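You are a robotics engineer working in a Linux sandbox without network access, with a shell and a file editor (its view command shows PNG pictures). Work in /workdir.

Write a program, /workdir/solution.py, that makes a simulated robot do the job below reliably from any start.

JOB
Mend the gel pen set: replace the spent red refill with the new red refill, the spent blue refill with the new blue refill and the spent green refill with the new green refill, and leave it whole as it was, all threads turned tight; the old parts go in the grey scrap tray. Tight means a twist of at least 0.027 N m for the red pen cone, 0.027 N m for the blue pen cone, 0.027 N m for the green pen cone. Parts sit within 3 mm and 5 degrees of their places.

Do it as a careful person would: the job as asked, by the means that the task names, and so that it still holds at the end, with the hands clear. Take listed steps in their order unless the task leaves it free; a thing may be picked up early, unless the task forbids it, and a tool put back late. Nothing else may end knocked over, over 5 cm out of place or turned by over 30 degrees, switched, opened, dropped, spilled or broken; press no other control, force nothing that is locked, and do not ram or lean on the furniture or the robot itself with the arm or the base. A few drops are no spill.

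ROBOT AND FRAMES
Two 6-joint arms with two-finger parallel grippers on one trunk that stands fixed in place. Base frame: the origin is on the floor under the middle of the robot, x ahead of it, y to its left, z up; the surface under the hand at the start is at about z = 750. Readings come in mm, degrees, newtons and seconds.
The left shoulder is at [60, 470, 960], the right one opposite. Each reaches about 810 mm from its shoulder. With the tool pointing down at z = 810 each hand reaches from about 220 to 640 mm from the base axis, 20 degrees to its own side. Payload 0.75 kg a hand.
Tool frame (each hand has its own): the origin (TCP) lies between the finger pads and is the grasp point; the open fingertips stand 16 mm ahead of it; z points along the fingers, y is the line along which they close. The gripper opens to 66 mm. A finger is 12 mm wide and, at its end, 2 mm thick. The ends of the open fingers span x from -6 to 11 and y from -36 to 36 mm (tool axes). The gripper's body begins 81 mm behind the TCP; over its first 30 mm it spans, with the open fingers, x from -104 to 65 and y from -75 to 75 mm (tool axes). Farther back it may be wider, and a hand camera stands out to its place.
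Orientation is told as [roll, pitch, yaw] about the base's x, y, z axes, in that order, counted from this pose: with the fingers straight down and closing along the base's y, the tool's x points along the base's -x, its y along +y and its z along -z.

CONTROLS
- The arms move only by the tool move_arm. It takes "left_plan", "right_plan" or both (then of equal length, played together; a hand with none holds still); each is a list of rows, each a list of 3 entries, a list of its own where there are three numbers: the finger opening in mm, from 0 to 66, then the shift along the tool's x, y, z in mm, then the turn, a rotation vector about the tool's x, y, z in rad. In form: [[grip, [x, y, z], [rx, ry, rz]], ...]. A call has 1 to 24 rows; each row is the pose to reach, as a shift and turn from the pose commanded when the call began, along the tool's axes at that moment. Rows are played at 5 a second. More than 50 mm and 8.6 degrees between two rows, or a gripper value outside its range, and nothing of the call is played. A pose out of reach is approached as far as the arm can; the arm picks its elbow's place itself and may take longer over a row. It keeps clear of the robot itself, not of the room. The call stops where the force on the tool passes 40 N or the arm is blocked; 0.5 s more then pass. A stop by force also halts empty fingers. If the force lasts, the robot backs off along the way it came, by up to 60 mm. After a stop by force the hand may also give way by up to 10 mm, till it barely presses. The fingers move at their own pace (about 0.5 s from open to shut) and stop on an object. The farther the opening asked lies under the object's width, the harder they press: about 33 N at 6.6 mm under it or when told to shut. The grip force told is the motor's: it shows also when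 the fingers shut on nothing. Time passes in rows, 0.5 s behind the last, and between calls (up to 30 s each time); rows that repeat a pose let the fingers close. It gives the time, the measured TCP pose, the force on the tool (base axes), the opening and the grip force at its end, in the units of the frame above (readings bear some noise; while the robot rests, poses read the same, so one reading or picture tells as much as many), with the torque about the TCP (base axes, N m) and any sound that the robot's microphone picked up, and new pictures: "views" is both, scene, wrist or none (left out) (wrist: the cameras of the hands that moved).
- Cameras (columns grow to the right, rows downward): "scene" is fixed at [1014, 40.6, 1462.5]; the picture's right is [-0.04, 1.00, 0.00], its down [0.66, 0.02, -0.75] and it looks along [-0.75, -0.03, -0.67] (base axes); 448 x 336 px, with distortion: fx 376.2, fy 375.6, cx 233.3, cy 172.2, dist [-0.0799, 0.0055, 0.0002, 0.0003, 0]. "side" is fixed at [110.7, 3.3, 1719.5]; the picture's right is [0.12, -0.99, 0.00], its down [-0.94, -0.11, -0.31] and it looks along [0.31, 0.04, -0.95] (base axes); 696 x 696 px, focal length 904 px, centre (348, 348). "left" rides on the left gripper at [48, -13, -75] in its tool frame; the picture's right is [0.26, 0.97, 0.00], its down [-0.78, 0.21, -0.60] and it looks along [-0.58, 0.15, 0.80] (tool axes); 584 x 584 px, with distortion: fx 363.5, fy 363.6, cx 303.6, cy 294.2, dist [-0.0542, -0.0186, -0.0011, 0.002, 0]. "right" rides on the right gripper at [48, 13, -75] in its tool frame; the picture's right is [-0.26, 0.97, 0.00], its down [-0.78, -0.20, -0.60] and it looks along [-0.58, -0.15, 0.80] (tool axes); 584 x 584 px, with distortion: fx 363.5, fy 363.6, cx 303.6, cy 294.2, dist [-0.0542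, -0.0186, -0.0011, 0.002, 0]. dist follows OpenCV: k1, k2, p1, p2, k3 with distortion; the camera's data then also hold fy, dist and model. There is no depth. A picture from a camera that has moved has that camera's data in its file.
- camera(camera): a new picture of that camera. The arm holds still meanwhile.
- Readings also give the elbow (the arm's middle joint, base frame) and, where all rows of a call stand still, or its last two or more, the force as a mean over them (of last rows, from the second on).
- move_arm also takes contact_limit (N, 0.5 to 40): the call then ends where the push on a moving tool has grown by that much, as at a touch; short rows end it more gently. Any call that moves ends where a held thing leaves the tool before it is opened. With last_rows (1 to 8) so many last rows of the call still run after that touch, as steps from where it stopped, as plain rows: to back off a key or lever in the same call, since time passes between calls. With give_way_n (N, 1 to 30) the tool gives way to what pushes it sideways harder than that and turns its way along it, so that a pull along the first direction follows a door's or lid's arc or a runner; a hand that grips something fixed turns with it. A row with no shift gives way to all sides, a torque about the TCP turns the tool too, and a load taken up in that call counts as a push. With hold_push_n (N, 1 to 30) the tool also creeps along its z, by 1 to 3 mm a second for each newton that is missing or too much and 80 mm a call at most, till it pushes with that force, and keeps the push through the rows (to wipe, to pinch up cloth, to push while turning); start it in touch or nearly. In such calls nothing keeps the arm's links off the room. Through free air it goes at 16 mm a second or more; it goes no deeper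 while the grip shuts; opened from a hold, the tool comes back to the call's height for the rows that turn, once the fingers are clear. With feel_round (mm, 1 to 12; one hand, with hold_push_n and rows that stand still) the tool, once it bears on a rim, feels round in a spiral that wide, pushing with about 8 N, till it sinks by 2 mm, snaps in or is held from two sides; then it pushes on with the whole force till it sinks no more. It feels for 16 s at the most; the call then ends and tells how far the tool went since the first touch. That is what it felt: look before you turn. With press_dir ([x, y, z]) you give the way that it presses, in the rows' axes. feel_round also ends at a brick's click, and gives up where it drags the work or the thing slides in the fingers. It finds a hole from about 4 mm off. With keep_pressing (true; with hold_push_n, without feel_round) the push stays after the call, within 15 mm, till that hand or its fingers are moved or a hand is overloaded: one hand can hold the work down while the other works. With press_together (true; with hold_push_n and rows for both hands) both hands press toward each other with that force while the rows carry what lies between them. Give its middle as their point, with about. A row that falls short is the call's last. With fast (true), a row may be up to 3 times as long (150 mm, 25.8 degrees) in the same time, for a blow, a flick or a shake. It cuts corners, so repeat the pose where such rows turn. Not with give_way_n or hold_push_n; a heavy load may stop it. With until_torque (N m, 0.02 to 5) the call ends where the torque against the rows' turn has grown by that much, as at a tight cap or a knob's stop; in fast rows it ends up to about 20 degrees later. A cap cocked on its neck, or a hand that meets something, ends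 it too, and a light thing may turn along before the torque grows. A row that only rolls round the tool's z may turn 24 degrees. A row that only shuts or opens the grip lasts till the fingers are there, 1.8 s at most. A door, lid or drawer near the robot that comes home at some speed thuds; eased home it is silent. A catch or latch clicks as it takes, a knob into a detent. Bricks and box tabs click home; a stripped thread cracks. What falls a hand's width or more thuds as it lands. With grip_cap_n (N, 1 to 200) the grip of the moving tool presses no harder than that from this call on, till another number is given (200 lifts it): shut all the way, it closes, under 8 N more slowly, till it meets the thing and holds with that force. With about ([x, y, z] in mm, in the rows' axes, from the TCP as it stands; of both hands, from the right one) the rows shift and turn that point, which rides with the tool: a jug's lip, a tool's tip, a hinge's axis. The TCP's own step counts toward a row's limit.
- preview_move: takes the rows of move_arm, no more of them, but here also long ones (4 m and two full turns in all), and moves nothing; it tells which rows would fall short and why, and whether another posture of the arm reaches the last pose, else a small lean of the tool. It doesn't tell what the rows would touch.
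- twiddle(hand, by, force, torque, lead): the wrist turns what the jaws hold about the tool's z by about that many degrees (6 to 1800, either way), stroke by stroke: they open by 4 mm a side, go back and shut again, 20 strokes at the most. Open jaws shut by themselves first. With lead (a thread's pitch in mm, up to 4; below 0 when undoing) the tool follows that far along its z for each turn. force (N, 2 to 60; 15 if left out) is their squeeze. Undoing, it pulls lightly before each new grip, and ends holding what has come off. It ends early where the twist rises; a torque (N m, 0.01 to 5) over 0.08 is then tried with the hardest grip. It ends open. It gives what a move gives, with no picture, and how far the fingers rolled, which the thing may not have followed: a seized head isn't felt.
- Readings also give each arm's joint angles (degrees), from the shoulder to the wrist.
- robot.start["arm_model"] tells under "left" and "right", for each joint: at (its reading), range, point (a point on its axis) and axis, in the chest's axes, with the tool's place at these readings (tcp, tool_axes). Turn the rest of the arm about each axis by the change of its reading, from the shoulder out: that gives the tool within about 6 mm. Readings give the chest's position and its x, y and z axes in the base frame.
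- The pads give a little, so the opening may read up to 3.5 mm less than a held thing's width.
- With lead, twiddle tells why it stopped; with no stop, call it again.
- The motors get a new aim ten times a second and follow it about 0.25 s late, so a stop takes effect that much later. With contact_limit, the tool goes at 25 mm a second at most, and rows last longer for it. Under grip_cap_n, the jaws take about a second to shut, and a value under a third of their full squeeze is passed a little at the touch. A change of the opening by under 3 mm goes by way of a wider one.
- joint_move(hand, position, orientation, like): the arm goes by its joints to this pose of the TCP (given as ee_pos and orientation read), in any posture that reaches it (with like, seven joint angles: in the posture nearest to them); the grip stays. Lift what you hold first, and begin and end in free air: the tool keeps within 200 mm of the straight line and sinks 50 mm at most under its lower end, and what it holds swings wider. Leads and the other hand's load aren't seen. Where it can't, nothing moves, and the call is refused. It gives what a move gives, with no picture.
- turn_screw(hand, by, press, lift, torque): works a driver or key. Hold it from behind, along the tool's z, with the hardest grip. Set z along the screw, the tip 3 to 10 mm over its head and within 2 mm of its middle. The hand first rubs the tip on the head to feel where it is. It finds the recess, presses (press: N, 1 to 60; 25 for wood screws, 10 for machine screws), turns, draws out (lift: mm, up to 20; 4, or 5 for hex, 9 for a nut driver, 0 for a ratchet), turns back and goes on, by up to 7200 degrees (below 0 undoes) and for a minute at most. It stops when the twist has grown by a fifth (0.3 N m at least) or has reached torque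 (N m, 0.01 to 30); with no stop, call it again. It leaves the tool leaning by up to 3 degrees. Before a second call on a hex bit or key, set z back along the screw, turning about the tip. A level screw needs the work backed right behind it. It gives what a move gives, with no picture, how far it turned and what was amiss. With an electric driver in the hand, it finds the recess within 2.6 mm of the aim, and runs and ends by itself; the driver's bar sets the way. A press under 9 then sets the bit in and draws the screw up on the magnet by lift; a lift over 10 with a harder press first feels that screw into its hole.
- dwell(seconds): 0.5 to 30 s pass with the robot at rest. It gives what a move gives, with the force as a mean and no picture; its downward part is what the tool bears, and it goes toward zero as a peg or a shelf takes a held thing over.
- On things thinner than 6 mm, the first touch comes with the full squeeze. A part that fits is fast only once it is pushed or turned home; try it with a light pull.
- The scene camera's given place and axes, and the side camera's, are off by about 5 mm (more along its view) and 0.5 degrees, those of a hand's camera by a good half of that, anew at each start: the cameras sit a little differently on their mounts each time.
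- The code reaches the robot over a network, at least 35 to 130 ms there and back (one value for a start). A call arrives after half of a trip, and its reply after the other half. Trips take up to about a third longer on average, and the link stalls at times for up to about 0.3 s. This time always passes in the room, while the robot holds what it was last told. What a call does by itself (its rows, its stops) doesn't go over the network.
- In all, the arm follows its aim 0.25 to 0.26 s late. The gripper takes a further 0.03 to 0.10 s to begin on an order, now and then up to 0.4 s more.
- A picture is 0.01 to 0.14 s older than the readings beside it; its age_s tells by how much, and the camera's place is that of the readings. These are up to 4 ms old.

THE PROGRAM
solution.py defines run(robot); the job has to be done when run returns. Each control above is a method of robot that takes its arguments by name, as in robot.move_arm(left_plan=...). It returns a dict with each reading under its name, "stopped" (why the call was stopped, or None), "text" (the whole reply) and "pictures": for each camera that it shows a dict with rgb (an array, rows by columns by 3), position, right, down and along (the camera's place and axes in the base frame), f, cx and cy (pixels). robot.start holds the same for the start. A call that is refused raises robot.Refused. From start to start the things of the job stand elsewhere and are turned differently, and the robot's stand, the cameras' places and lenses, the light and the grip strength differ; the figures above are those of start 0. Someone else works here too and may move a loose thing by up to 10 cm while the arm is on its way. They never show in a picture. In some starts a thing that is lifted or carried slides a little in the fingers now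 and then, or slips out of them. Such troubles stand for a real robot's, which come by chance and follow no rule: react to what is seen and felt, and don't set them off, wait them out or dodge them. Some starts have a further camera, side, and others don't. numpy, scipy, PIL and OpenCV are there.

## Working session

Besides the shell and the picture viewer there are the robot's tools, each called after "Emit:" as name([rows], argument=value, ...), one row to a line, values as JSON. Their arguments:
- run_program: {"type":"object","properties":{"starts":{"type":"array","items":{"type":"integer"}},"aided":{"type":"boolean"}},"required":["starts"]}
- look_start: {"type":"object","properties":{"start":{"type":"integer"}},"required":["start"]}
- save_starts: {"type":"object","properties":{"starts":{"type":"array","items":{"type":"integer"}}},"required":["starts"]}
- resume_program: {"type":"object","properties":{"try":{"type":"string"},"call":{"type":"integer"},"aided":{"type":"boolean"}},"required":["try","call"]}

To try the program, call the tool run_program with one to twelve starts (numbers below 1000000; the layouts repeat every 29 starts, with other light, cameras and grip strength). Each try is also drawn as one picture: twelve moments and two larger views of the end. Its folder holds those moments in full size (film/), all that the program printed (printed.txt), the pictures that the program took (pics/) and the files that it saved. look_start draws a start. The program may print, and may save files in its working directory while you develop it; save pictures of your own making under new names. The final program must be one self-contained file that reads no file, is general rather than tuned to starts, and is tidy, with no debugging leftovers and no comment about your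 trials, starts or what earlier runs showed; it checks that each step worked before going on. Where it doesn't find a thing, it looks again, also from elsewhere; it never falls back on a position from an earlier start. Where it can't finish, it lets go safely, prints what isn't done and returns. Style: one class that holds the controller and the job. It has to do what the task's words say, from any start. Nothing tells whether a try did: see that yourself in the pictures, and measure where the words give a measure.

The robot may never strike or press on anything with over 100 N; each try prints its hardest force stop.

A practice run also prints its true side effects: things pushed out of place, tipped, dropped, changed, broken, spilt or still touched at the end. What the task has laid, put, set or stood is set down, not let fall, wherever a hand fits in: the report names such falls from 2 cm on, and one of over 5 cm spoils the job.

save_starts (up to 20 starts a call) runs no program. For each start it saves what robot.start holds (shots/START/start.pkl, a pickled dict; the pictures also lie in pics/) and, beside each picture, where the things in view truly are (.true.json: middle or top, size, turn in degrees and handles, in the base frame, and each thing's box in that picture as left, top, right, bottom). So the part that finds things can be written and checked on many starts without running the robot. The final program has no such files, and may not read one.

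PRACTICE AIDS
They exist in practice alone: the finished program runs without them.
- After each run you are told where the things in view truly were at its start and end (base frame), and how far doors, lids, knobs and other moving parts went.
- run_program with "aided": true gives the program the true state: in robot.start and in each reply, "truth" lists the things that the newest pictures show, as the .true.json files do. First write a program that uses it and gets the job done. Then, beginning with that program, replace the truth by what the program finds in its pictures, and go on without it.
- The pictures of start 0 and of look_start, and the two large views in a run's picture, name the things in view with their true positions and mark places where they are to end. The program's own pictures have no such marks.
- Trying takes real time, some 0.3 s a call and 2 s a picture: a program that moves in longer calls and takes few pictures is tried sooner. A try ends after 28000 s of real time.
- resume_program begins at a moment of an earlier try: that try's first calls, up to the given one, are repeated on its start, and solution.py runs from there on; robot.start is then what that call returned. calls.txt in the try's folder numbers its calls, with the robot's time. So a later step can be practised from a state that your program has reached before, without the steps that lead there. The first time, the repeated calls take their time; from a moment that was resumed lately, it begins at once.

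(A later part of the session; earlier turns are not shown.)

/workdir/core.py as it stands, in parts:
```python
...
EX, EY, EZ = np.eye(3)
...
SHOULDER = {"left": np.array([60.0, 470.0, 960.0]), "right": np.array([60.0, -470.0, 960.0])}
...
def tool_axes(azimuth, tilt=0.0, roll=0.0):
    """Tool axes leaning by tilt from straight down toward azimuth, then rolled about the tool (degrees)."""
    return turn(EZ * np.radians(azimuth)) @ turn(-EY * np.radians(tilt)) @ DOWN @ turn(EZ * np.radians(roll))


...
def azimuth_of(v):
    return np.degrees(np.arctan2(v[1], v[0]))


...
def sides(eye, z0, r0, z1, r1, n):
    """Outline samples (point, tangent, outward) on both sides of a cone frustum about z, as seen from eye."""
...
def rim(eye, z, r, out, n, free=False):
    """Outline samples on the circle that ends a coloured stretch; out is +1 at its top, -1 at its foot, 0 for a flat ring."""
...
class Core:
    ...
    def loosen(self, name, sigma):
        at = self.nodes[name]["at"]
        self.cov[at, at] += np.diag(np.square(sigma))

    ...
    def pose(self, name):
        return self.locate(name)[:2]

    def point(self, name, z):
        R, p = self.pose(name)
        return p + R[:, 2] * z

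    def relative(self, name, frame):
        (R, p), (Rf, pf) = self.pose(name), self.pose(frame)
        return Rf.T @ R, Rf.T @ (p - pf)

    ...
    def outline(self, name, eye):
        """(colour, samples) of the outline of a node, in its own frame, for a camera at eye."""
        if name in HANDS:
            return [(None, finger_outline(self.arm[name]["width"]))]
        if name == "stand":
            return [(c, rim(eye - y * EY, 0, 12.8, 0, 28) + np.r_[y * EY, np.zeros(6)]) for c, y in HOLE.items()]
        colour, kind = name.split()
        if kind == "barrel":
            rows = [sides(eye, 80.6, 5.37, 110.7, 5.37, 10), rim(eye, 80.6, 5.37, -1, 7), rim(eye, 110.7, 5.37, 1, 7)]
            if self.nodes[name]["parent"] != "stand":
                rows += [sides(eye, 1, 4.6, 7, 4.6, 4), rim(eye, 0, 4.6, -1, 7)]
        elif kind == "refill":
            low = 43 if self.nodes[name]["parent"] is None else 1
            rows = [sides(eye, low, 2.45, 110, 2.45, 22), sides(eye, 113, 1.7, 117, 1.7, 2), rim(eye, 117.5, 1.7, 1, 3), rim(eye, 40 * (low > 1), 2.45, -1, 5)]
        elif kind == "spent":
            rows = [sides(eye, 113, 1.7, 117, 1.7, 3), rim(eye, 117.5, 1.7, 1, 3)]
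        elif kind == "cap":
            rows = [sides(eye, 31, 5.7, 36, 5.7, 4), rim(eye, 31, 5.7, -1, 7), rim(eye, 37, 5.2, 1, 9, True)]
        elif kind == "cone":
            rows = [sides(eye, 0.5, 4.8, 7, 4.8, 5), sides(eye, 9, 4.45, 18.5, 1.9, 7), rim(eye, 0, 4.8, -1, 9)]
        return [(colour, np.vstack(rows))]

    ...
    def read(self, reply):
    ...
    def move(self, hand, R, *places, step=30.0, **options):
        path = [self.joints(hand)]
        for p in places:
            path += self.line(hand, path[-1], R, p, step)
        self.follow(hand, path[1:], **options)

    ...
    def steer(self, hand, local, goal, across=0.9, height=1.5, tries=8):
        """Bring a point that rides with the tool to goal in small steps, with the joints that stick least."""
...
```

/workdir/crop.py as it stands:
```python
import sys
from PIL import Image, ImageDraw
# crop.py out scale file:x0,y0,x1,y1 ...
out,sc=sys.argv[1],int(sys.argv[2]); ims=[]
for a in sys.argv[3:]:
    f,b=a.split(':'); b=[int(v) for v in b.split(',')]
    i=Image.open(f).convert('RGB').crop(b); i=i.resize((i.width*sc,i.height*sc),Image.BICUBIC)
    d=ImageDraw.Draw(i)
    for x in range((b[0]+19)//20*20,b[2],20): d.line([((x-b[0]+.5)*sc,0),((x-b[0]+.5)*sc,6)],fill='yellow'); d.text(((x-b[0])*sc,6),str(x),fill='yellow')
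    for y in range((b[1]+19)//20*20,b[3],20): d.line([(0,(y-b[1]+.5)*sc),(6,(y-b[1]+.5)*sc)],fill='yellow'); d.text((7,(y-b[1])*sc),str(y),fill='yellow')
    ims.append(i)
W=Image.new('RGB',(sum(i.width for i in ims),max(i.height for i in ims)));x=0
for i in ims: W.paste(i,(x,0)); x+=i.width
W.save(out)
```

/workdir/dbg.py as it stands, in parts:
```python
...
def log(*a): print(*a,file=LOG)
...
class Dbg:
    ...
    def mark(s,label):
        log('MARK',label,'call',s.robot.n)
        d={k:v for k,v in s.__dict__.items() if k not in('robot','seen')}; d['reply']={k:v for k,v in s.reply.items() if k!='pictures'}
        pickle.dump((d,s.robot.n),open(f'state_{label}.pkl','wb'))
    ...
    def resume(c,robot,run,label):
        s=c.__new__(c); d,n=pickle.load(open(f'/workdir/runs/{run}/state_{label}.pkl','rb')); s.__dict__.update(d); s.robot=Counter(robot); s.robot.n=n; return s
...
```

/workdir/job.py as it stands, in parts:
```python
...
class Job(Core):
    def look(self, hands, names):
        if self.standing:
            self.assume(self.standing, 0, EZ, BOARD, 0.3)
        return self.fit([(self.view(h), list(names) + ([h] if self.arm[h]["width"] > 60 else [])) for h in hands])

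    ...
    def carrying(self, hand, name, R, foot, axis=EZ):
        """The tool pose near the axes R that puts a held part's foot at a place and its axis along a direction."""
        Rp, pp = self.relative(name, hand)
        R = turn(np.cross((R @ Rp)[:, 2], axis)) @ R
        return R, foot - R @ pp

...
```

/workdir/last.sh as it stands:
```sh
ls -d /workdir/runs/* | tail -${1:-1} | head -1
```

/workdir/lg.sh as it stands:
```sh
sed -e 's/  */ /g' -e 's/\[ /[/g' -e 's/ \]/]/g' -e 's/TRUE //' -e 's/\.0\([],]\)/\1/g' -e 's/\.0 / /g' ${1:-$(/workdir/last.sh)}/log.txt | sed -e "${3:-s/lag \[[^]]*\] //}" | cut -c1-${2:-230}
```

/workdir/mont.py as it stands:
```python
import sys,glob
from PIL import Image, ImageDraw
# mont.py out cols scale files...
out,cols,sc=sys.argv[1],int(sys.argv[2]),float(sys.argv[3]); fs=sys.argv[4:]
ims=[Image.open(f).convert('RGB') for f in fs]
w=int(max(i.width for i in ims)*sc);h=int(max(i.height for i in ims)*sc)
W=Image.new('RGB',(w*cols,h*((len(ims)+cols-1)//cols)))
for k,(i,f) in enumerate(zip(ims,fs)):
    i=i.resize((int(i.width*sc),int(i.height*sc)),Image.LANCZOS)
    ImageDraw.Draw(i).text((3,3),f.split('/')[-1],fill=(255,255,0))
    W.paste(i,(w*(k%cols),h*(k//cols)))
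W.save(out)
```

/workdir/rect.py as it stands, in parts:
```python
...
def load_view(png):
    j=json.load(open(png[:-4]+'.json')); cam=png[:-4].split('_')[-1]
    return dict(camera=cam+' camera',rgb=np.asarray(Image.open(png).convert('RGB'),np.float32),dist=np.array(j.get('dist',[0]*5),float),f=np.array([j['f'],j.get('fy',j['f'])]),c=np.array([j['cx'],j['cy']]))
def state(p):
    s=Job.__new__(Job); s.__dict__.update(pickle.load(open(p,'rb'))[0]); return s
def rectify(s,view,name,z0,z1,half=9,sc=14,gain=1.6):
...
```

```bash
cd /workdir; ./last.sh; ./lg.sh "" 150
```

```text
/workdir/runs/021_start1
 85 move l t 89.8 p [301.6 248.8 999.7] F [0.6 -0.7 -4.1] Tz -0.02 w 22.1 0.2 
 87 swing l t 96.6 p [325.7 250.2 1000.6] F [5.4 -3.4 0.5] Tz 0 w 22.1 0 
 88 move r t 97.7 p [327.3 72.1 904.3] F [2.3 8.1 -6.5] Tz -0.07 w 9.7 28 
 89 move r t 99.7 p [457.2 -7.1 912.2] F [-6.1 -7.3 3.5] Tz -0.19 w 9.7 28.2 
 90 swing l t 101.4 p [412.1 103.4 946.5] F [-5.6 5.5 -0.2] Tz -0.02 w 65.8 0.1 
 fit023 ['left', 'right'] stand 67/73, red barrel 46/56, blue barrel 12/12, blue cap 0/13, left 54/68
 red barrel [461, -5, 886] y -87 t 1 est mid [461.2 -5.5 886.] tilt [0.8 0.]
 93 move r t 103.1 p [456.8 -1.9 894.4] F [-4.4 -7. 4.7] Tz 0.06 w 9.7 28.1 
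 fit024 ['left'] stand 50/56, red barrel 23/35, blue cap 24/24, green cap 23/24, left 53/68
 red barrel [461, 2, 867] y -86 t 1 est mid [460.5 1.3 867.9] tilt [0.5 0.1]
 95 steer r t 104 p [456.9 -0.8 894.5] F [3.3 4.8 -1.2] Tz 0.08 w 9.7 27.5 
 96 steer r t 104.9 p [457. -1.2 893.5] F [3.4 3.5 -1.6] Tz 0.13 w 9.7 28.5 
 97 steer r t 105.6 p [457.2 -1.8 894.6] F [3.4 4.5 -0.4] Tz 0.06 w 9.7 28.2 
 98 steer r t 106.4 p [457.1 -1.8 894.6] F [3.7 4.6 -0.6] Tz 0.07 w 9.7 27.9 
 99 steer r t 107.1 p [456.4 -2.4 893.9] F [3.3 3.9 -2.] Tz 0.15 w 9.7 28.1 
100 steer r t 107.9 p [456.5 -2.8 894.4] F [1.8 1.5 0.7] Tz 0.14 w 9.7 27.7 
101 steer r t 108.6 p [456.1 -2.5 894.4] F [-1. -1.8 -0.3] Tz 0.13 w 9.7 27.7 
102 steer r t 109.4 p [455.9 -2.1 894.3] F [0.7 0.5 -0.8] Tz 0.15 w 9.7 28.9 
 miss [0.4 0.3 1.1] tilt [50.7 25.6]
103 move r t 110.5 p [456.5 -2.3 880.7] F [-3.9 -5.9 3.8] Tz 0.02 w 9.7 28.5 
 fit025 ['left'] stand 34/39, red barrel 21/36, blue cap 24/24, green barrel 6/11, green cap 24/24, left 41/68
 red barrel [460, 0, 853] y -86 t 0 est mid [460.6 -0.8 853.5] tilt [-0.1 0.1]
105 move r t 111.9 p [456.6 -2.1 859.8] F [-4.1 -7. 5.1] Tz 0.03 w 9.8 27.9 
106 move r t 112.8 p [456.7 -2.6 854.6] F [-4.6 -6.2 5.9] Tz 0.04 w 9.8 28.1 
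107 move r t 113.6 p [457.1 -2.2 854.5] F [-4.9 -7.3 6.2] Tz 0.03 w 9.8 28.2 
 fit026 ['left'] stand 24/28, red barrel 13/36, blue barrel 22/24, blue cap 24/24, green barrel 29/34, green cap 24/24, left 45/68
 red barrel [460, 1, 827] y -86 t 1 est mid [460.7 0.2 827.2] tilt [-0.2 -0.1]
109 put_backr t 115 p [456.8 -2.3 853.2] F [-0.3 -2.2 0.3] Tz 0.13 w 19.9 0.1 
 fit027 ['left', 'right'] stand 37/56, red barrel 25/60, blue barrel 22/31, blue cap 24/24, green barrel 30/34, green cap 24/24, left 46/68
 red barrel [460, 0, 827] y -86 t 0 est mid [461.1 0.2 827.5] tilt [0.9 0.]
MARK back call 111
112 move r t 116.7 p [450.3 -1.9 899.1] F [4.3 7.4 -7.3] Tz -0.07 w 19.9 0.1 
 fit028 ['left', 'right'] stand 49/56, red barrel 58/65, blue cap 24/24, green cap 22/24, red spent 4/9, left 53/68
 red barrel [460, 0, 827] y -86 t 0 est mid [460.5 0. 827.4] tilt [0.6 -0.2]
 red spent [460, 0, 839] y -86 t 0 est mid [460.6 -0. 838.9] tilt [0.6 -0.2]
115 steer r t 117.8 p [451.9 -5.7 900.9] F [3.3 3.2 -0.7] Tz 0.12 w 19.9 0.1 
116 steer r t 118.5 p [451.1 -5.4 900.8] F [2.7 3.7 -1.7] Tz -0.06 w 19.9 0 
 miss [-0.1 0.3 -0.4] tilt [51.2 24.8]
117 take r t 119.8 p [450.8 -5.2 900.9] F [0.7 1.7 -0.1] Tz -0.06 w 2.2 28.3 
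 fit029 ['left', 'right'] stand 50/56, red barrel 58/68, blue barrel 1/2, blue cap 24/24, green cap 22/24, red spent 0/2, left 53/68
 red barrel [461, 0, 827] y -86 t 0 est mid [460.4 -0. 827.4] tilt [0.6 -0.2]
 red spent [460, 1, 839] y -86 t 0 est mid [460.7 0.1 838.6] tilt [0.4 0.2]
120 move r t 121.8 p [449.7 -4.9 921.] F [4.6 7.1 -6.4] Tz -0.11 w 2.2 28.1 
 fit030 ['left'] stand 62/71, red barrel 7/34, blue barrel 19/19, left 57/68
 red barrel [459, 0, 828] y -85 t 0 est mid [460.4 -0. 827.4] tilt [0.6 -0.2]
 red spent [459, 0, 859] y -85 t 0 est mid [459.4 -0.1 859.] tilt [0.6 0.3]
122 move r t 124.4 p [450.9 -6.6 1026.] F [-0.4 0.8 -5.3] Tz -0.13 w 2.2 28.1 
 fit031 ['left'] stand 62/71, red barrel 28/34, blue barrel 32/34, blue cap 24/24, green barrel 30/34, green cap 24/24, red spent 2/2, left 66/68
 red barrel [460, 0, 828] y -86 t 0 est mid [460.4 -0.1 827.4] tilt [0.6 -0.2]
 red spent [461, -2, 963] y -86 t 0 est mid [460.3 -1.9 963.9] tilt [0.5 0.2]
MARK drawn call 123
124 move r t 125.7 p [383.1 -4. 1055.1] F [5.2 9.5 -2.6] Tz 0.27 w 2.2 28.1 
125 swing r t 130.1 p [448.3 -290.4 978.3] F [-9.4 -4.6 -3.7] Tz -0.03 w 2.2 28.6 
127 move r t 131.9 p [449.9 -281.3 816.] F [0.8 -0.6 3.3] Tz 0.03 w 2.2 28 
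128 move r t 133.2 p [453. -287. 781.9] F [0.3 0.5 9.] Tz -0.02 w 2.2 28.2 
129 grip r t 134.2 p [453.9 -287.7 781.8] F [1.6 1.2 10.2] Tz 0.05 w 13.7 0 
130 move r t 136.2 p [453.3 -289.2 957.4] F [-0.8 0.4 -5.5] Tz -0.06 w 14.3 0.1 
MARK scrapped call 131
132 swing l t 138.2 p [299.5 300.9 1034.4] F [5.7 -4. 1.1] Tz 0.04 w 65.8 0 
133 swing r t 143.1 p [398.5 -31.8 959.1] F [0.9 3. 3.8] Tz -0.21 w 26.3 0.1 
134 move r t 144.7 p [421.2 -24.6 856.3] F [-4.3 -6.5 4.3] Tz -0.16 w 26.3 0.1 
 fit032 ['right'] stand 33/47, red barrel 16/34, blue barrel 7/14
 red barrel [460, 0, 827] y -86 t 0 est mid [460.3 -0. 827.4] tilt [0.6 -0.2]
136 move r t 146 p [453.4 -0.9 852.4] F [-5.7 -7.1 3.9] Tz -0.04 w 26.3 0 
 fit033 ['right'] stand 24/28, red barrel 16/34, blue barrel 0/6
 red barrel [460, 0, 827] y -86 t 0 est mid [460.3 0. 827.4] tilt [0.6 -0.2]
138 steer r t 146.9 p [454.6 -2.1 852.4] F [-1.8 -0.8 -0.1] Tz 0.17 w 26.3 0.1 
 miss [0.1 -0.8 0.5] tilt [50.9 25.]
139 take r t 147.6 p [454.7 -2.2 852.5] F [-0.8 -1.5 0.8] Tz 0.05 w 9.8 28 
140 move r t 149.2 p [455.6 -1.9 904.4] F [5.4 8.5 -6.4] Tz -0.11 w 9.8 28.3 
141 move r t 150.3 p [379.4 0.3 903.5] F [2.6 8.5 -6.7] Tz 0.19 w 9.8 28.7 
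142 move r t 152 p [326.9 65.2 855.2] F [-2. -6.4 4.9] Tz 0.01 w 9.8 28.3 
 fit034 ['right'] red barrel 19/21
 red barrel [331, 69, 830] y -67 t 1 est mid [330.7 69.2 829.7] tilt [-0.3 0.2]
144 move r t 152.9 p [327.8 64.9 848.8] F [-1.3 -7.4 5.2] Tz 0.1 w 9.8 27.4 
145 move r t 153.6 p [326.7 65.8 844.9] F [-1.8 -7.2 4.7] Tz 0.15 w 9.8 27.8 
146 move r t 154.4 p [326.4 66.3 844.7] F [-0.5 -1.2 5.5] Tz 0 w 9.8 27.9 
147 move r t 155.1 p [326.6 66.3 844.5] F [-2.1 -7.2 7.7] Tz 0.17 w 9.8 27.4 
MARK work2 call 147
148 swing l t 157.2 p [401.5 99.9 949.7] F [-5.5 6.4 -0.9] Tz 0 w 17.9 0.2 
 fit035 ['left'] red refill 47/56, green refill 23/49
 red refill [400, 100, 823] y -90 t 0 est mid [399.8 99.6 823.] tilt [0.1 -0.1]
150 move l t 158.2 p [401.2 99. 906.5] F [-0.3 -0.4 3.5] Tz 0.01 w 17.9 0.1 
 fit036 ['left'] red refill 48/56, green refill 28/56
 red refill [400, 100, 823] y -90 t 0 est mid [400.5 99.4 823.] tilt [0.2 -0.4]
152 move l t 159.5 p [400.7 98.5 881.5] F [0.5 -1.6 3.6] Tz -0.02 w 17.9 0.2 
 fit037 ['left'] red refill 49/56
 red refill [400, 100, 823] y -90 t 0 est mid [400.8 99.1 823.] tilt [0.3 -0.5]
154 steer l t 160.4 p [401.7 99.1 882.2] F [0.6 0.7 -0.4] Tz -0.01 w 17.9 0 
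155 steer l t 161.1 p [401.8 98.9 881.3] F [5.2 -4.8 0.5] Tz -0.06 w 17.9 0 
 miss [-0.5 -0.7 -0.7] tilt [10.5 -11.3]
156 take l t 162.4 p [402.1 98.5 881.8] F [2.5 -2.4 0.4] Tz -0.01 w 3.9 27.4 
157 move l t 163.9 p [401.9 98.7 926.2] F [1.3 -0.4 -4.5] Tz 0.07 w 4 27.9 
158 move l t 165.5 p [402.4 97.6 1020.6] F [3.5 -3.3 -2.6] Tz -0.01 w 4 27.8 
 fit038 ['left'] red refill 32/48
 red refill [400, 98, 963] y -88 t 0 est mid [403.4 97.4 962.] tilt [1.9 -1.5]
MARK fetched call 159
160 move l t 166.7 p [326.2 71.9 1023.1] F [7.4 -9.4 1.6] Tz 0.01 w 4 27.9 
 fit039 ['left', 'right'] red refill 36/73, red barrel 35/48
 red barrel [331, 72, 820] y -67 t 1 est mid [331.6 71.9 819.5] tilt [-0.4 -0.4]
 red refill [326, 70, 965] y -97 t 3 est mid [326.8 68.6 963.] tilt [-0.1 -0.1]
163 move l t 168.2 p [327.3 71.7 1007.1] F [0.1 -0.8 3.3] Tz 0.06 w 4 28.5 
 fit040 ['left', 'right'] red refill 48/78, red barrel 34/48
 red barrel [331, 72, 820] y -67 t 1 est mid [332.3 71.4 819.5] tilt [0.1 -0.8]
 red refill [330, 72, 951] y -97 t 2 est mid [331.7 69.5 948.5] tilt [-1.4 0.5]
MARK over call 165
```

```bash
cd /workdir; D=runs/021_start1; python3 mont.py m.png 4 0.4 $D/fit024_left.jpg $D/fit028_right.jpg $D/fit029_left.jpg $D/fit037_left.jpg $D/fit038_left.jpg $D/fit039_left.jpg $D/fit040_left.jpg $D/fit040_right.jpg; ls $D/pics/*.png | tail -22 | xargs -n1 basename | tr '\n' ' '
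```

```text
127_left.png 129_left.png 130_right.png 132_left.png 133_right.png 138_left.png 139_right.png 141_left.png 143_left.png 147_right.png 152_right.png 157_right.png 160_right.png 166_right.png 173_left.png 175_left.png 177_left.png 184_left.png 186_left.png 187_right.png 189_left.png 190_right.png 
```

View /workdir/m.png

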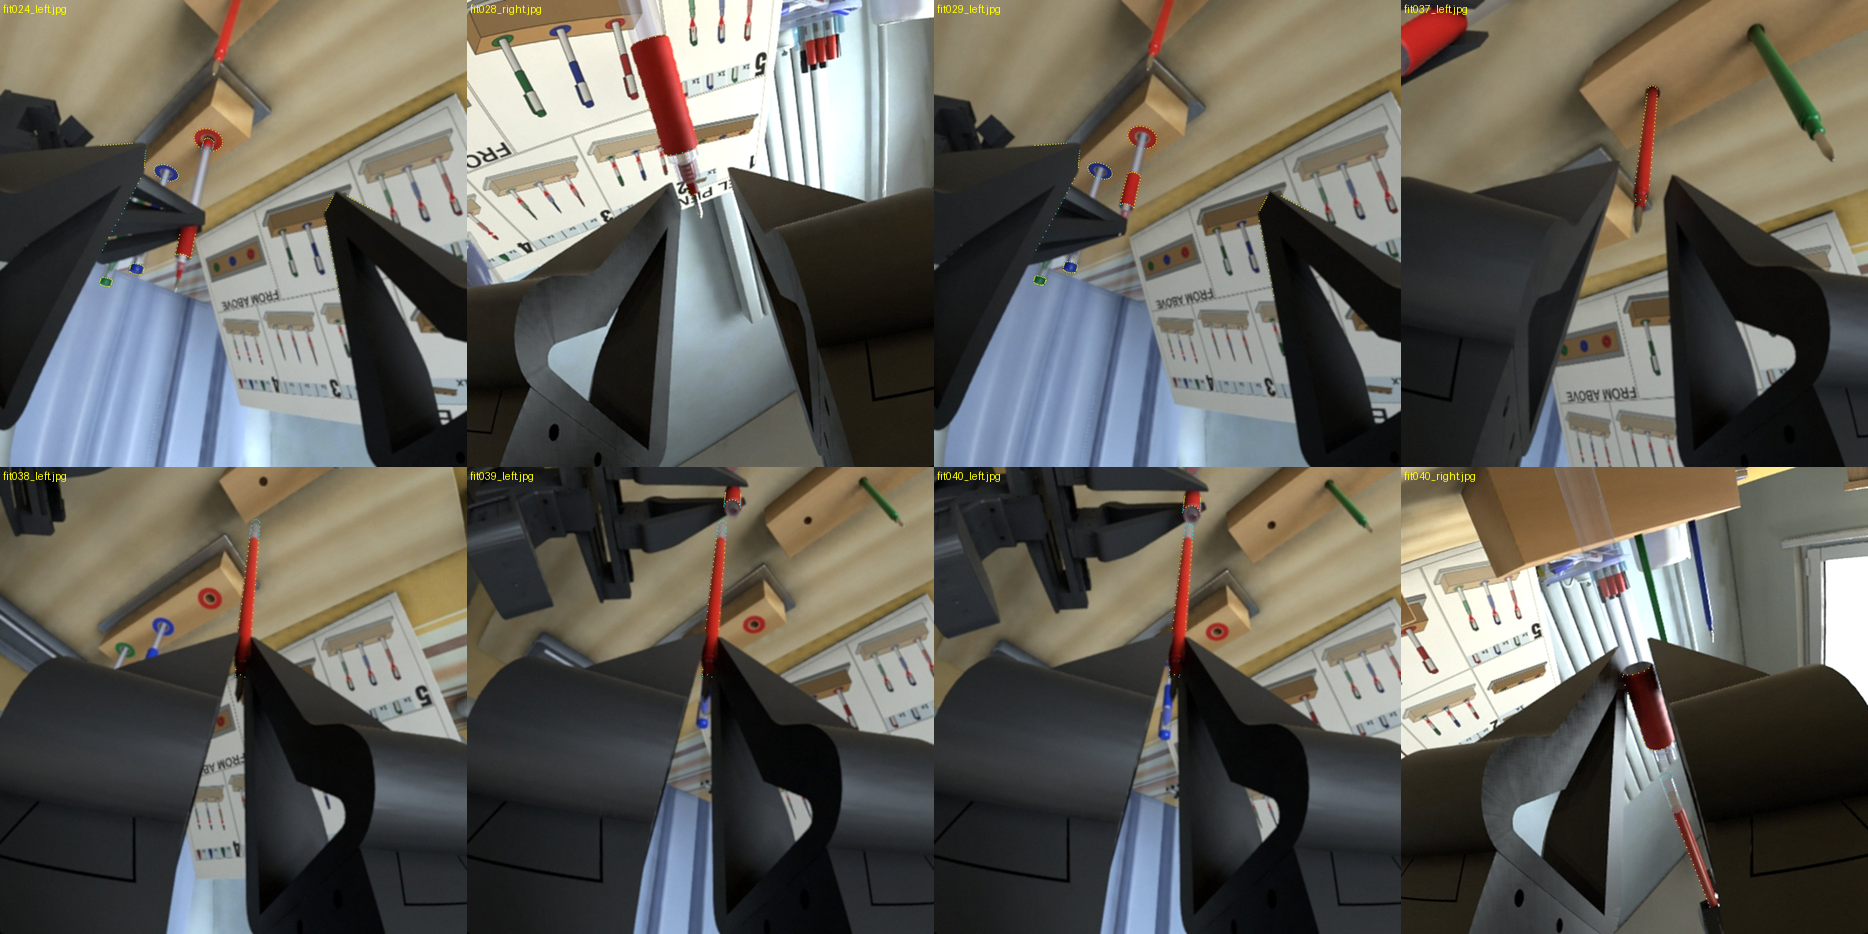

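```bash
cd /workdir; cat > t.py <<'EOF'
from rect import *
D='runs/021_start1/'
ims=[]
s=state(D+'state_over.pkl'); 
for f,g in (('189_left',1.6),('190_right',1.2)):
    v=load_view(D+f'pics/{f}.png')
    ims.append(rectify(s,v,'red refill',-25,35,sc=11,gain=g)); ims.append(rectify(s,v,'red refill',70,130,sc=11,gain=g));ims.append(rectify(s,v,'red barrel',90,150,sc=11,gain=g))
Image.fromarray(np.hstack(ims)).save('m.png')
print(s.relative('red refill','left'))
EOF
python3 t.py; python3 crop.py m2.png 6 runs/021_start1/pics/189_left.png:280,10,350,110 runs/021_start1/pics/190_right.png:290,320,380,450
```

```text
red refill elev 68.0 dist 189.0
red refill elev 49.0 dist 107.0
red barrel elev 68.0 dist 198.0
red refill elev -42.0 dist 121.0
red refill elev -63.0 dist 198.0
red barrel elev -39.0 dist 114.0
(array([[-0.64964237,  0.70510053, -0.28424995],
       [ 0.73473879,  0.67834135,  0.00345257],
       [ 0.1952529 , -0.20660653, -0.95874399]]), array([ 32.49592123,   0.4013966 , 117.50872899]))
```

View /workdir/m.png

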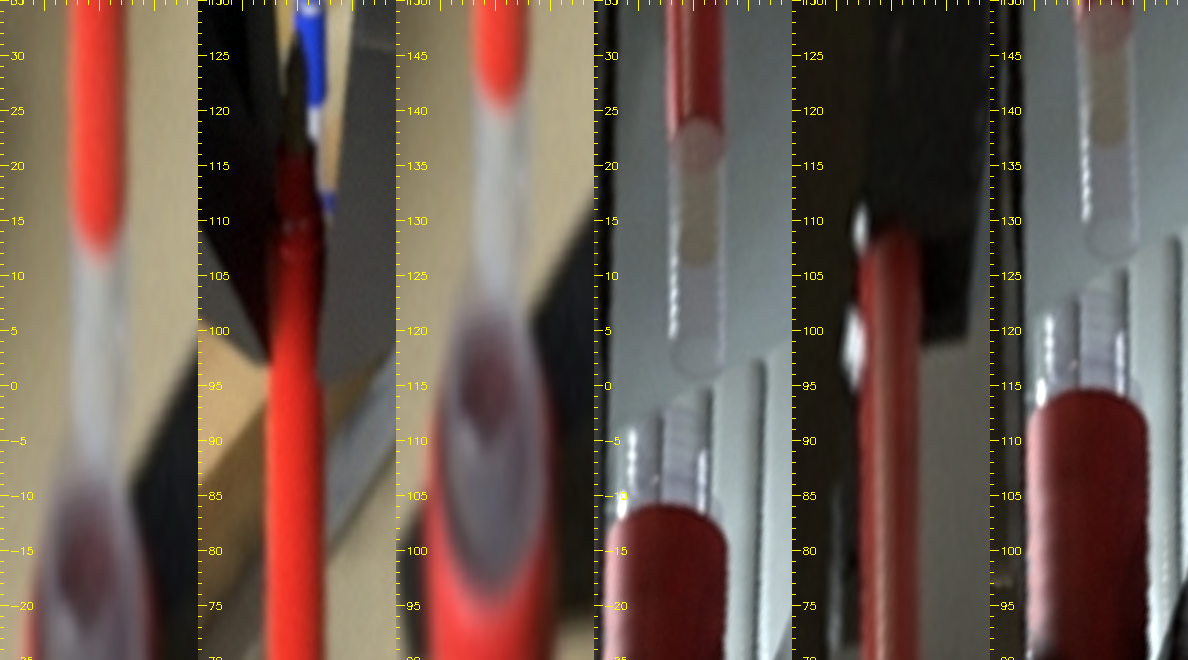

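View /workdir/m2.png

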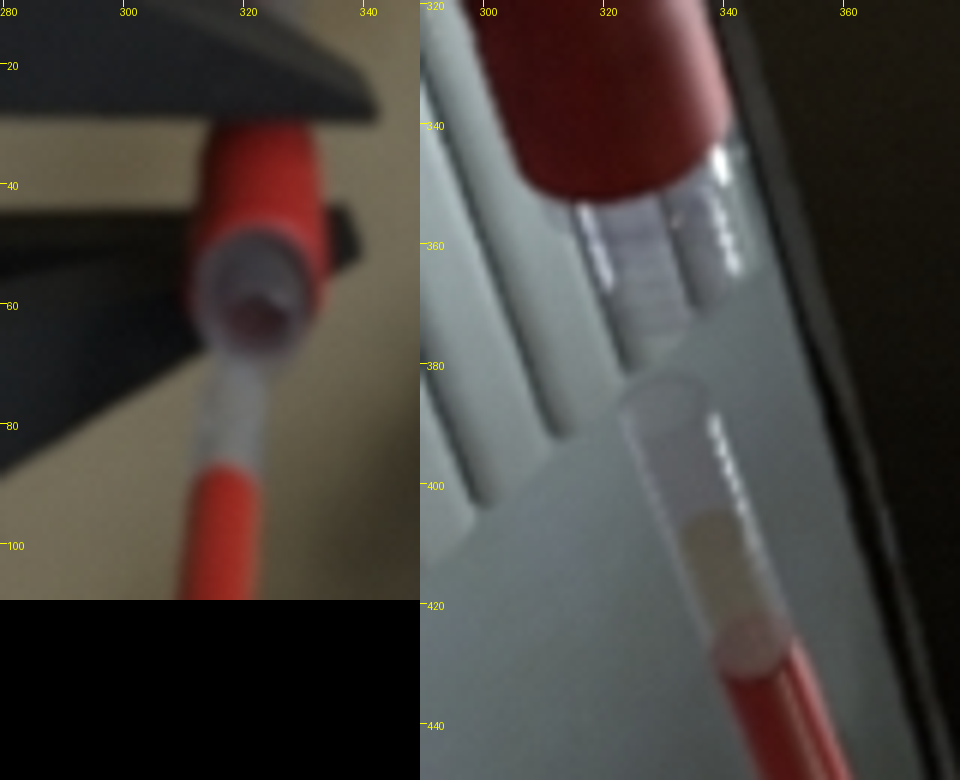

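```bash
cd /workdir; python3 - <<'EOF'
s=open('core.py').read()
s=s.replace('''            low = 43 if self.nodes[name]["parent"] is None else 1
            rows = [sides(eye, low, 2.45, 110, 2.45, 22), sides(eye, 113, 1.7, 117, 1.7, 2), rim(eye, 117.5, 1.7, 1, 3), rim(eye, 40 * (low > 1), 2.45, -1, 5)]
''','''            low = 40 if self.nodes[name]["parent"] is None else 19.2
            rows = [sides(eye, low + 2, 2.45, 110, 2.45, 20), sides(eye, 113, 1.7, 117, 1.7, 2), rim(eye, 117.5, 1.7, 1, 3), rim(eye, low, 2.45, -1, 7)]
''')
open('core.py','w').write(s)
EOF
cat > solution.py <<'EOF'
import sys; sys.path.insert(0,'/workdir')
from dbg import *
from job import *
class X(Dbg,Job): pass
def run(robot):
    s=X.resume(robot,'021_start1','over'); sp=s.spread
    s.focus=['new red refill']
    N=['red refill','red barrel']
    def rel(tag):
        R,p=s.relative(*N); log('   >>',tag,'foot in barrel',s.pose(N[1])[0]@(p-121*EZ),'tilt',np.degrees(s.pose(N[0])[0][:2,2]-s.pose(N[1])[0][:2,2]),'in hand',s.relative(N[0],'left')[1])
    s.loosen(N[0],sp(1.5,[1,1,0])); s.loosen('left',np.radians([.3]*6)); s.look(['left','right'],N); rel('first')
    R0=tool_axes(azimuth_of(s.work-SHOULDER['left']),15)
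    for off in ([0,0],[0.8,0],[0,-1.3],[-1.8,0],[0,0]):
        R,p=s.carrying('left',N[0],R0,s.point(N[1],130),s.pose(N[1])[0][:,2])
        s.move('left',R,p,step=6); s.move('left',R,p-5*EZ+np.r_[off,0],step=3); s.loosen(N[0],sp(.5,[.5,.5,0])); s.look(['left','right'],N); rel('above')
        s.steer('left',s.relative(N[0],'left')[1],s.point(N[1],124)+np.r_[off,0],0.35,2.0); s.look(['left','right'],N); rel('steered')
        R,p=s.pose('left'); s.move('left',R,p-9*EZ,step=3,learn=False); s.loosen(N[0],sp(.5,[.5,.5,0])); s.look(['left','right'],N); rel('down')
    s.mark('pecked')
EOF
```

```text
(no output)
```

Emit:
resume_program(try="021_start1", call=165, aided=true)

```text
start 1: the program ran to its end; ended at 206 s after 71 calls; force stops 0; side effects: gel red is still touched; gel red refill is still touched; picture: runs/022_start1/film.png
truly, at the start (base frame, mm): red pen barrel middle [460.0, 0.0, 827.0], turned -90.0 degrees; new red refill middle [400.0, 100.0, 823.0], turned -90.0 degrees; blue pen barrel middle [460.0, -70.0, 827.0], turned -90.0 degrees; new blue refill middle [400.0, 200.0, 823.0], turned -90.0 degrees; green pen barrel middle [460.0, -140.0, 827.0], turned -90.0 degrees; new green refill middle [400.0, 150.0, 823.0], turned -90.0 degrees; red pen cone middle [460.0, 0.0, 890.0], turned -90.0 degrees; red pen cap middle [460.0, -1.0, 897.0], turned -90.0 degrees; blue pen cone middle [460.0, -70.0, 890.0], turned -90.0 degrees; blue pen cap middle [460.0, -72.0, 897.0], turned -90.0 degrees; green pen cone middle [460.0, -140.0, 890.0], turned -90.0 degrees; green pen cap middle [460.0, -141.0, 897.0], turned -90.0 degrees; spent red refill middle [460.0, 0.0, 839.0], turned -90.0 degrees; spent green refill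 middle [460.0, -140.0, 839.0], turned -90.0 degrees; grey scrap tray top [390.0, -305.0, 763.0], turned -90.0 degrees; gel pen work board middle [400.0, -70.0, 774.0], turned -90.0 degrees
truly, at the end (base frame, mm): red pen barrel middle [333.0, 72.0, 819.0], turned -67.0 degrees; new red refill middle [335.0, 70.0, 944.0], turned -95.0 degrees; blue pen barrel middle [460.0, -70.0, 827.0], turned -90.0 degrees; new blue refill middle [400.0, 200.0, 823.0], turned -90.0 degrees; green pen barrel middle [460.0, -140.0, 827.0], turned -90.0 degrees; new green refill middle [400.0, 150.0, 823.0], turned -90.0 degrees; red pen cap middle [284.0, 223.0, 777.0], turned -70.0 degrees; blue pen cone middle [460.0, -70.0, 890.0], turned -90.0 degrees; blue pen cap middle [460.0, -71.0, 897.0], turned -90.0 degrees; green pen cone middle [460.0, -140.0, 890.0], turned -90.0 degrees; green pen cap middle [460.0, -141.0, 897.0], turned -90.0 degrees; spent red refill middle [384.0, -293.0, 766.0], turned -90.0 degrees; spent blue refill middle [460.0, -70.0, 839.0], turned -90.0 degrees; grey scrap tray top [390.0, -302.0, 763.0], turned -90.0 degrees; gel pen work board middle [400.0, -70.0, 774.0], turned -90.0 degrees; pen stand middle [460.0, -70.0, 781.0], turned -90.0 degrees
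```

```bash
cd /workdir; ./last.sh; ./lg.sh "" 150 | sed -e 's/Tz.*//' -e "s/\['left', 'right'\]//"
```

```text
/workdir/runs/022_start1
 fit041  red refill 60/72, red barrel 36/48
 red refill [330, 72, 951] y -97 t 2 est mid [332.1 69.6 947.4] tilt [-1.4 0.5]
 >> first foot in barrel [1.14 -1.53 3.47] tilt [-1.57 1.26] in hand [32.69 0.25 117.43]
168 move l t 169.6 p [330.3 70.6 1010.7] F [-5.5 7.1 -2.4] 
169 move l t 170.5 p [331.6 70.2 1006.1] F [-0.9 0.4 2.5] 
 fit042  red refill 58/71, red barrel 36/56
 red refill [330, 72, 952] y -97 t 0 est mid [332.6 69.6 948.4] tilt [0.4 -1.]
 >> above foot in barrel [-0.53 -0.01 4.36] tilt [0.27 -0.14] in hand [32.77 0.26 117.37]
172 steer l t 171.4 p [332.1 69.7 1006.1] F [-3.5 2.9 -2.4] 
173 steer l t 172.2 p [332.2 69.8 1006.1] F [3.1 -3.4 1.1] 
174 steer l t 172.9 p [332.2 69.8 1006.1] F [3. -5. 1.] 
175 steer l t 173.7 p [331.8 70.2 1005.4] F [5. -6.4 2.7] 
 miss [-0.2 -0.3 -0.6] tilt [9. -12.5]
 fit043  red refill 57/71, red barrel 36/56
 red refill [331, 72, 951] y -97 t 0 est mid [333.2 69.9 947.7] tilt [0.4 -0.9]
 >> steered foot in barrel [-0.11 0.14 3.74] tilt [0.17 -0.11] in hand [32.77 0.26 117.4]
178 move l t 175.2 p [331.3 70.4 997.2] F [-0.9 -0.9 3.3] 
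 fit044  red refill 57/72, red barrel 35/58
 red refill [331, 72, 942] y -97 t 1 est mid [332.9 70.1 939.5] tilt [0.2 -0.9]
 >> down foot in barrel [-0.21 0.32 -4.5] tilt [0.01 -0.11] in hand [32.76 0.35 117.37]
181 move l t 176.5 p [331.8 70.8 1010.8] F [0.8 -1.2 -4.3] 
182 move l t 177.4 p [331.4 69.5 1006.8] F [0.4 0. 3.4] 
 fit045  red refill 57/72, red barrel 36/56
 red refill [331, 71, 952] y -96 t 1 est mid [333. 68.8 948.8] tilt [0.2 -0.8]
 >> above foot in barrel [-0.25 -1.28 4.84] tilt [0. -0.02] in hand [32.39 0.52 117.46]
185 steer l t 178.3 p [331.4 71.7 1002.7] F [6.2 -7.5 2.2] 
186 steer l t 179.1 p [331.2 69.8 1003.9] F [-1.6 3.5 -3.7] 
187 steer l t 179.8 p [332. 70.2 1004.] F [4.3 -5.4 0.5] 
 miss [-0.2 0.2 0.8] tilt [9.1 -12.6]
 fit046  red refill 58/72, red barrel 35/56
 red refill [331, 72, 949] y -97 t 1 est mid [333.8 69.8 946.1] tilt [-0.1 -0.9]
 >> steered foot in barrel [0.81 -0.26 2.12] tilt [-0.33 -0.12] in hand [32.38 0.49 117.51]
190 move l t 181.3 p [331.8 70.2 995.4] F [0.9 -1.3 4.2] 
 fit047  red refill 57/73, red barrel 36/56
 red refill [332, 72, 941] y -96 t 1 est mid [333.8 69.8 937.7] tilt [-0.4 -0.7]
 >> down foot in barrel [0.7 -0.04 -6.23] tilt [-0.77 0.23] in hand [32.79 0.43 117.54]
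193 move l t 182.7 p [333.8 69. 1010.3] F [-5.3 6.9 -2.4] 
194 move l t 183.6 p [333.2 68.6 1008.1] F [0.6 -0.4 4.4] 
 fit048  red refill 58/73, red barrel 34/51
 red refill [332, 70, 953] y -95 t 0 est mid [334.2 68.2 949.6] tilt [0.6 -0.9]
 >> above foot in barrel [-0.11 -1.68 5.6] tilt [0.15 -0.03] in hand [32.81 0.39 117.77]
197 move l t 184.5 p [332.8 69. 1006.5] F [2.7 -3.4 3.8] 
 miss [0.1 -0.2 -1.2] tilt [8.9 -12.5]
 fit049  red refill 59/72, red barrel 35/52
 red refill [332, 71, 952] y -95 t 0 est mid [334.3 68.6 948.2] tilt [0.5 -1.]
 >> steered foot in barrel [0.18 -1.28 4.19] tilt [0.05 -0.14] in hand [32.83 0.38 117.88]
200 move l t 186.1 p [334.8 67.7 998.9] F [1.8 -2.3 7.9] 
 fit050  red refill 59/77, red barrel 34/48
 red refill [334, 70, 944] y -95 t 1 est mid [336.2 67.7 940.5] tilt [-0. -1.]
 >> down foot in barrel [1.77 -2.01 -3.45] tilt [-0.58 -0.09] in hand [33.76 0.52 117.71]
203 move l t 187.4 p [334.8 69.7 1010.8] F [0.7 -1.6 -5.] 
204 move l t 188.4 p [333.5 69.9 1006.7] F [6.7 -9.4 2.] 
 fit051  red refill 60/72, red barrel 36/48
 red refill [333, 71, 952] y -96 t 0 est mid [335. 69. 948.2] tilt [0.8 -1.]
 >> above foot in barrel [-0.27 -0.75 4.26] tilt [0.23 -0.18] in hand [34.02 0.41 117.32]
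207 steer l t 189.3 p [332.3 69.3 1006.] F [3. -5.7 1.6] 
208 steer l t 190.2 p [331.5 71.2 1005.3] F [-1.9 3.5 -2.4] 
209 steer l t 190.9 p [333.4 70.3 1005.9] F [0.2 -0.8 1.2] 
210 steer l t 191.6 p [333.6 69.9 1006.1] F [3.1 -3.2 0.9] 
211 steer l t 192.4 p [332.3 70.3 1005.8] F [0. 0.7 -1.2] 
212 steer l t 193.1 p [332.7 69.6 1006.1] F [0.4 -0.7 0.4] 
213 steer l t 193.9 p [332.8 69.6 1006.1] F [3.8 -4. 1.8] 
214 steer l t 194.6 p [332. 70.7 1004.1] F [4.9 -6.3 2.7] 
 miss [0.9 -0.9 1.] tilt [8.5 -13.]
 fit052  red refill 44/56, red barrel 35/57
 red refill [331, 73, 950] y -96 t 1 est mid [332.8 70.4 945.6] tilt [1.1 -1.4]
 >> steered foot in barrel [-2.62 0.78 1.62] tilt [0.6 -0.68] in hand [34.07 0.38 117.35]
217 move l t 196.1 p [332.4 68.9 998.] F [3.1 -3.4 9.4] 
 fit053  red refill 52/68, red barrel 34/56
 red refill [331, 71, 944] y -96 t 1 est mid [332.6 69.5 940.3] tilt [0.9 -1.4]
 >> down foot in barrel [-2.72 -0.23 -3.57] tilt [0.45 -0.64] in hand [35.37 0.43 117.25]
220 move l t 197.4 p [334.7 70.9 1010.9] F [0.4 -1.6 -5.1] 
221 move l t 198.4 p [334.6 70.1 1008.] F [7.1 -9.3 1.9] 
 fit054  red refill 59/72, red barrel 35/48
 red refill [334, 71, 953] y -95 t 1 est mid [335.3 69.8 949.5] tilt [0.8 -0.8]
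 >> above foot in barrel [0.3 -0.71 5.58] tilt [0.39 -0.15] in hand [36.05 0.28 117.25]
224 move l t 199.3 p [333.1 71.1 1006.] F [6.8 -9.1 1.4] 
225 steer l t 200.1 p [334.2 70.7 1006.5] F [0.2 0.9 0.2] 
226 steer l t 200.8 p [333.4 70.6 1006.4] F [0.9 -2.2 1.] 
227 steer l t 201.5 p [333.4 70.7 1006.3] F [2.7 -3.2 0.7] 
228 steer l t 202.3 p [333.4 70.8 1006.2] F [3. -3.9 1.7] 
229 steer l t 203 p [333.4 70.9 1006.2] F [2.6 -1.6 1.2] 
230 steer l t 203.8 p [333.4 70.9 1006.1] F [0.1 0.6 -0.8] 
231 steer l t 204.5 p [334.7 70.4 1005.8] F [3.9 -4.9 1.9] 
 miss [-1.8 1. -0.2] tilt [9.9 -14.]
 fit055  red refill 57/74, red barrel 35/48
 red refill [335, 71, 950] y -95 t 0 est mid [336.2 69.8 947.5] tilt [0.2 -0.6]
 >> steered foot in barrel [1.82 -1.04 3.5] tilt [-0.17 -0.06] in hand [36.12 0.29 117.22]
234 move l t 206 p [335.2 68.4 999.5] F [4.4 -4.6 10.2] 
 fit056  red refill 56/79, red barrel 33/48
 red refill [335, 70, 944] y -95 t 1 est mid [336.5 68.6 940.5] tilt [0. -0.5]
 >> down foot in barrel [2.01 -2. -3.42] tilt [-0.53 0.16] in hand [37.32 0.52 117.17]
MARK pecked call 236
```

```bash
cd /workdir; D=runs/022_start1; python3 crop.py m.png 3 $D/fit043_right.jpg:560,620,800,960 $D/fit043_left.jpg:560,20,700,360 $D/fit050_right.jpg:560,620,800,960
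```

```text
(no output)
```

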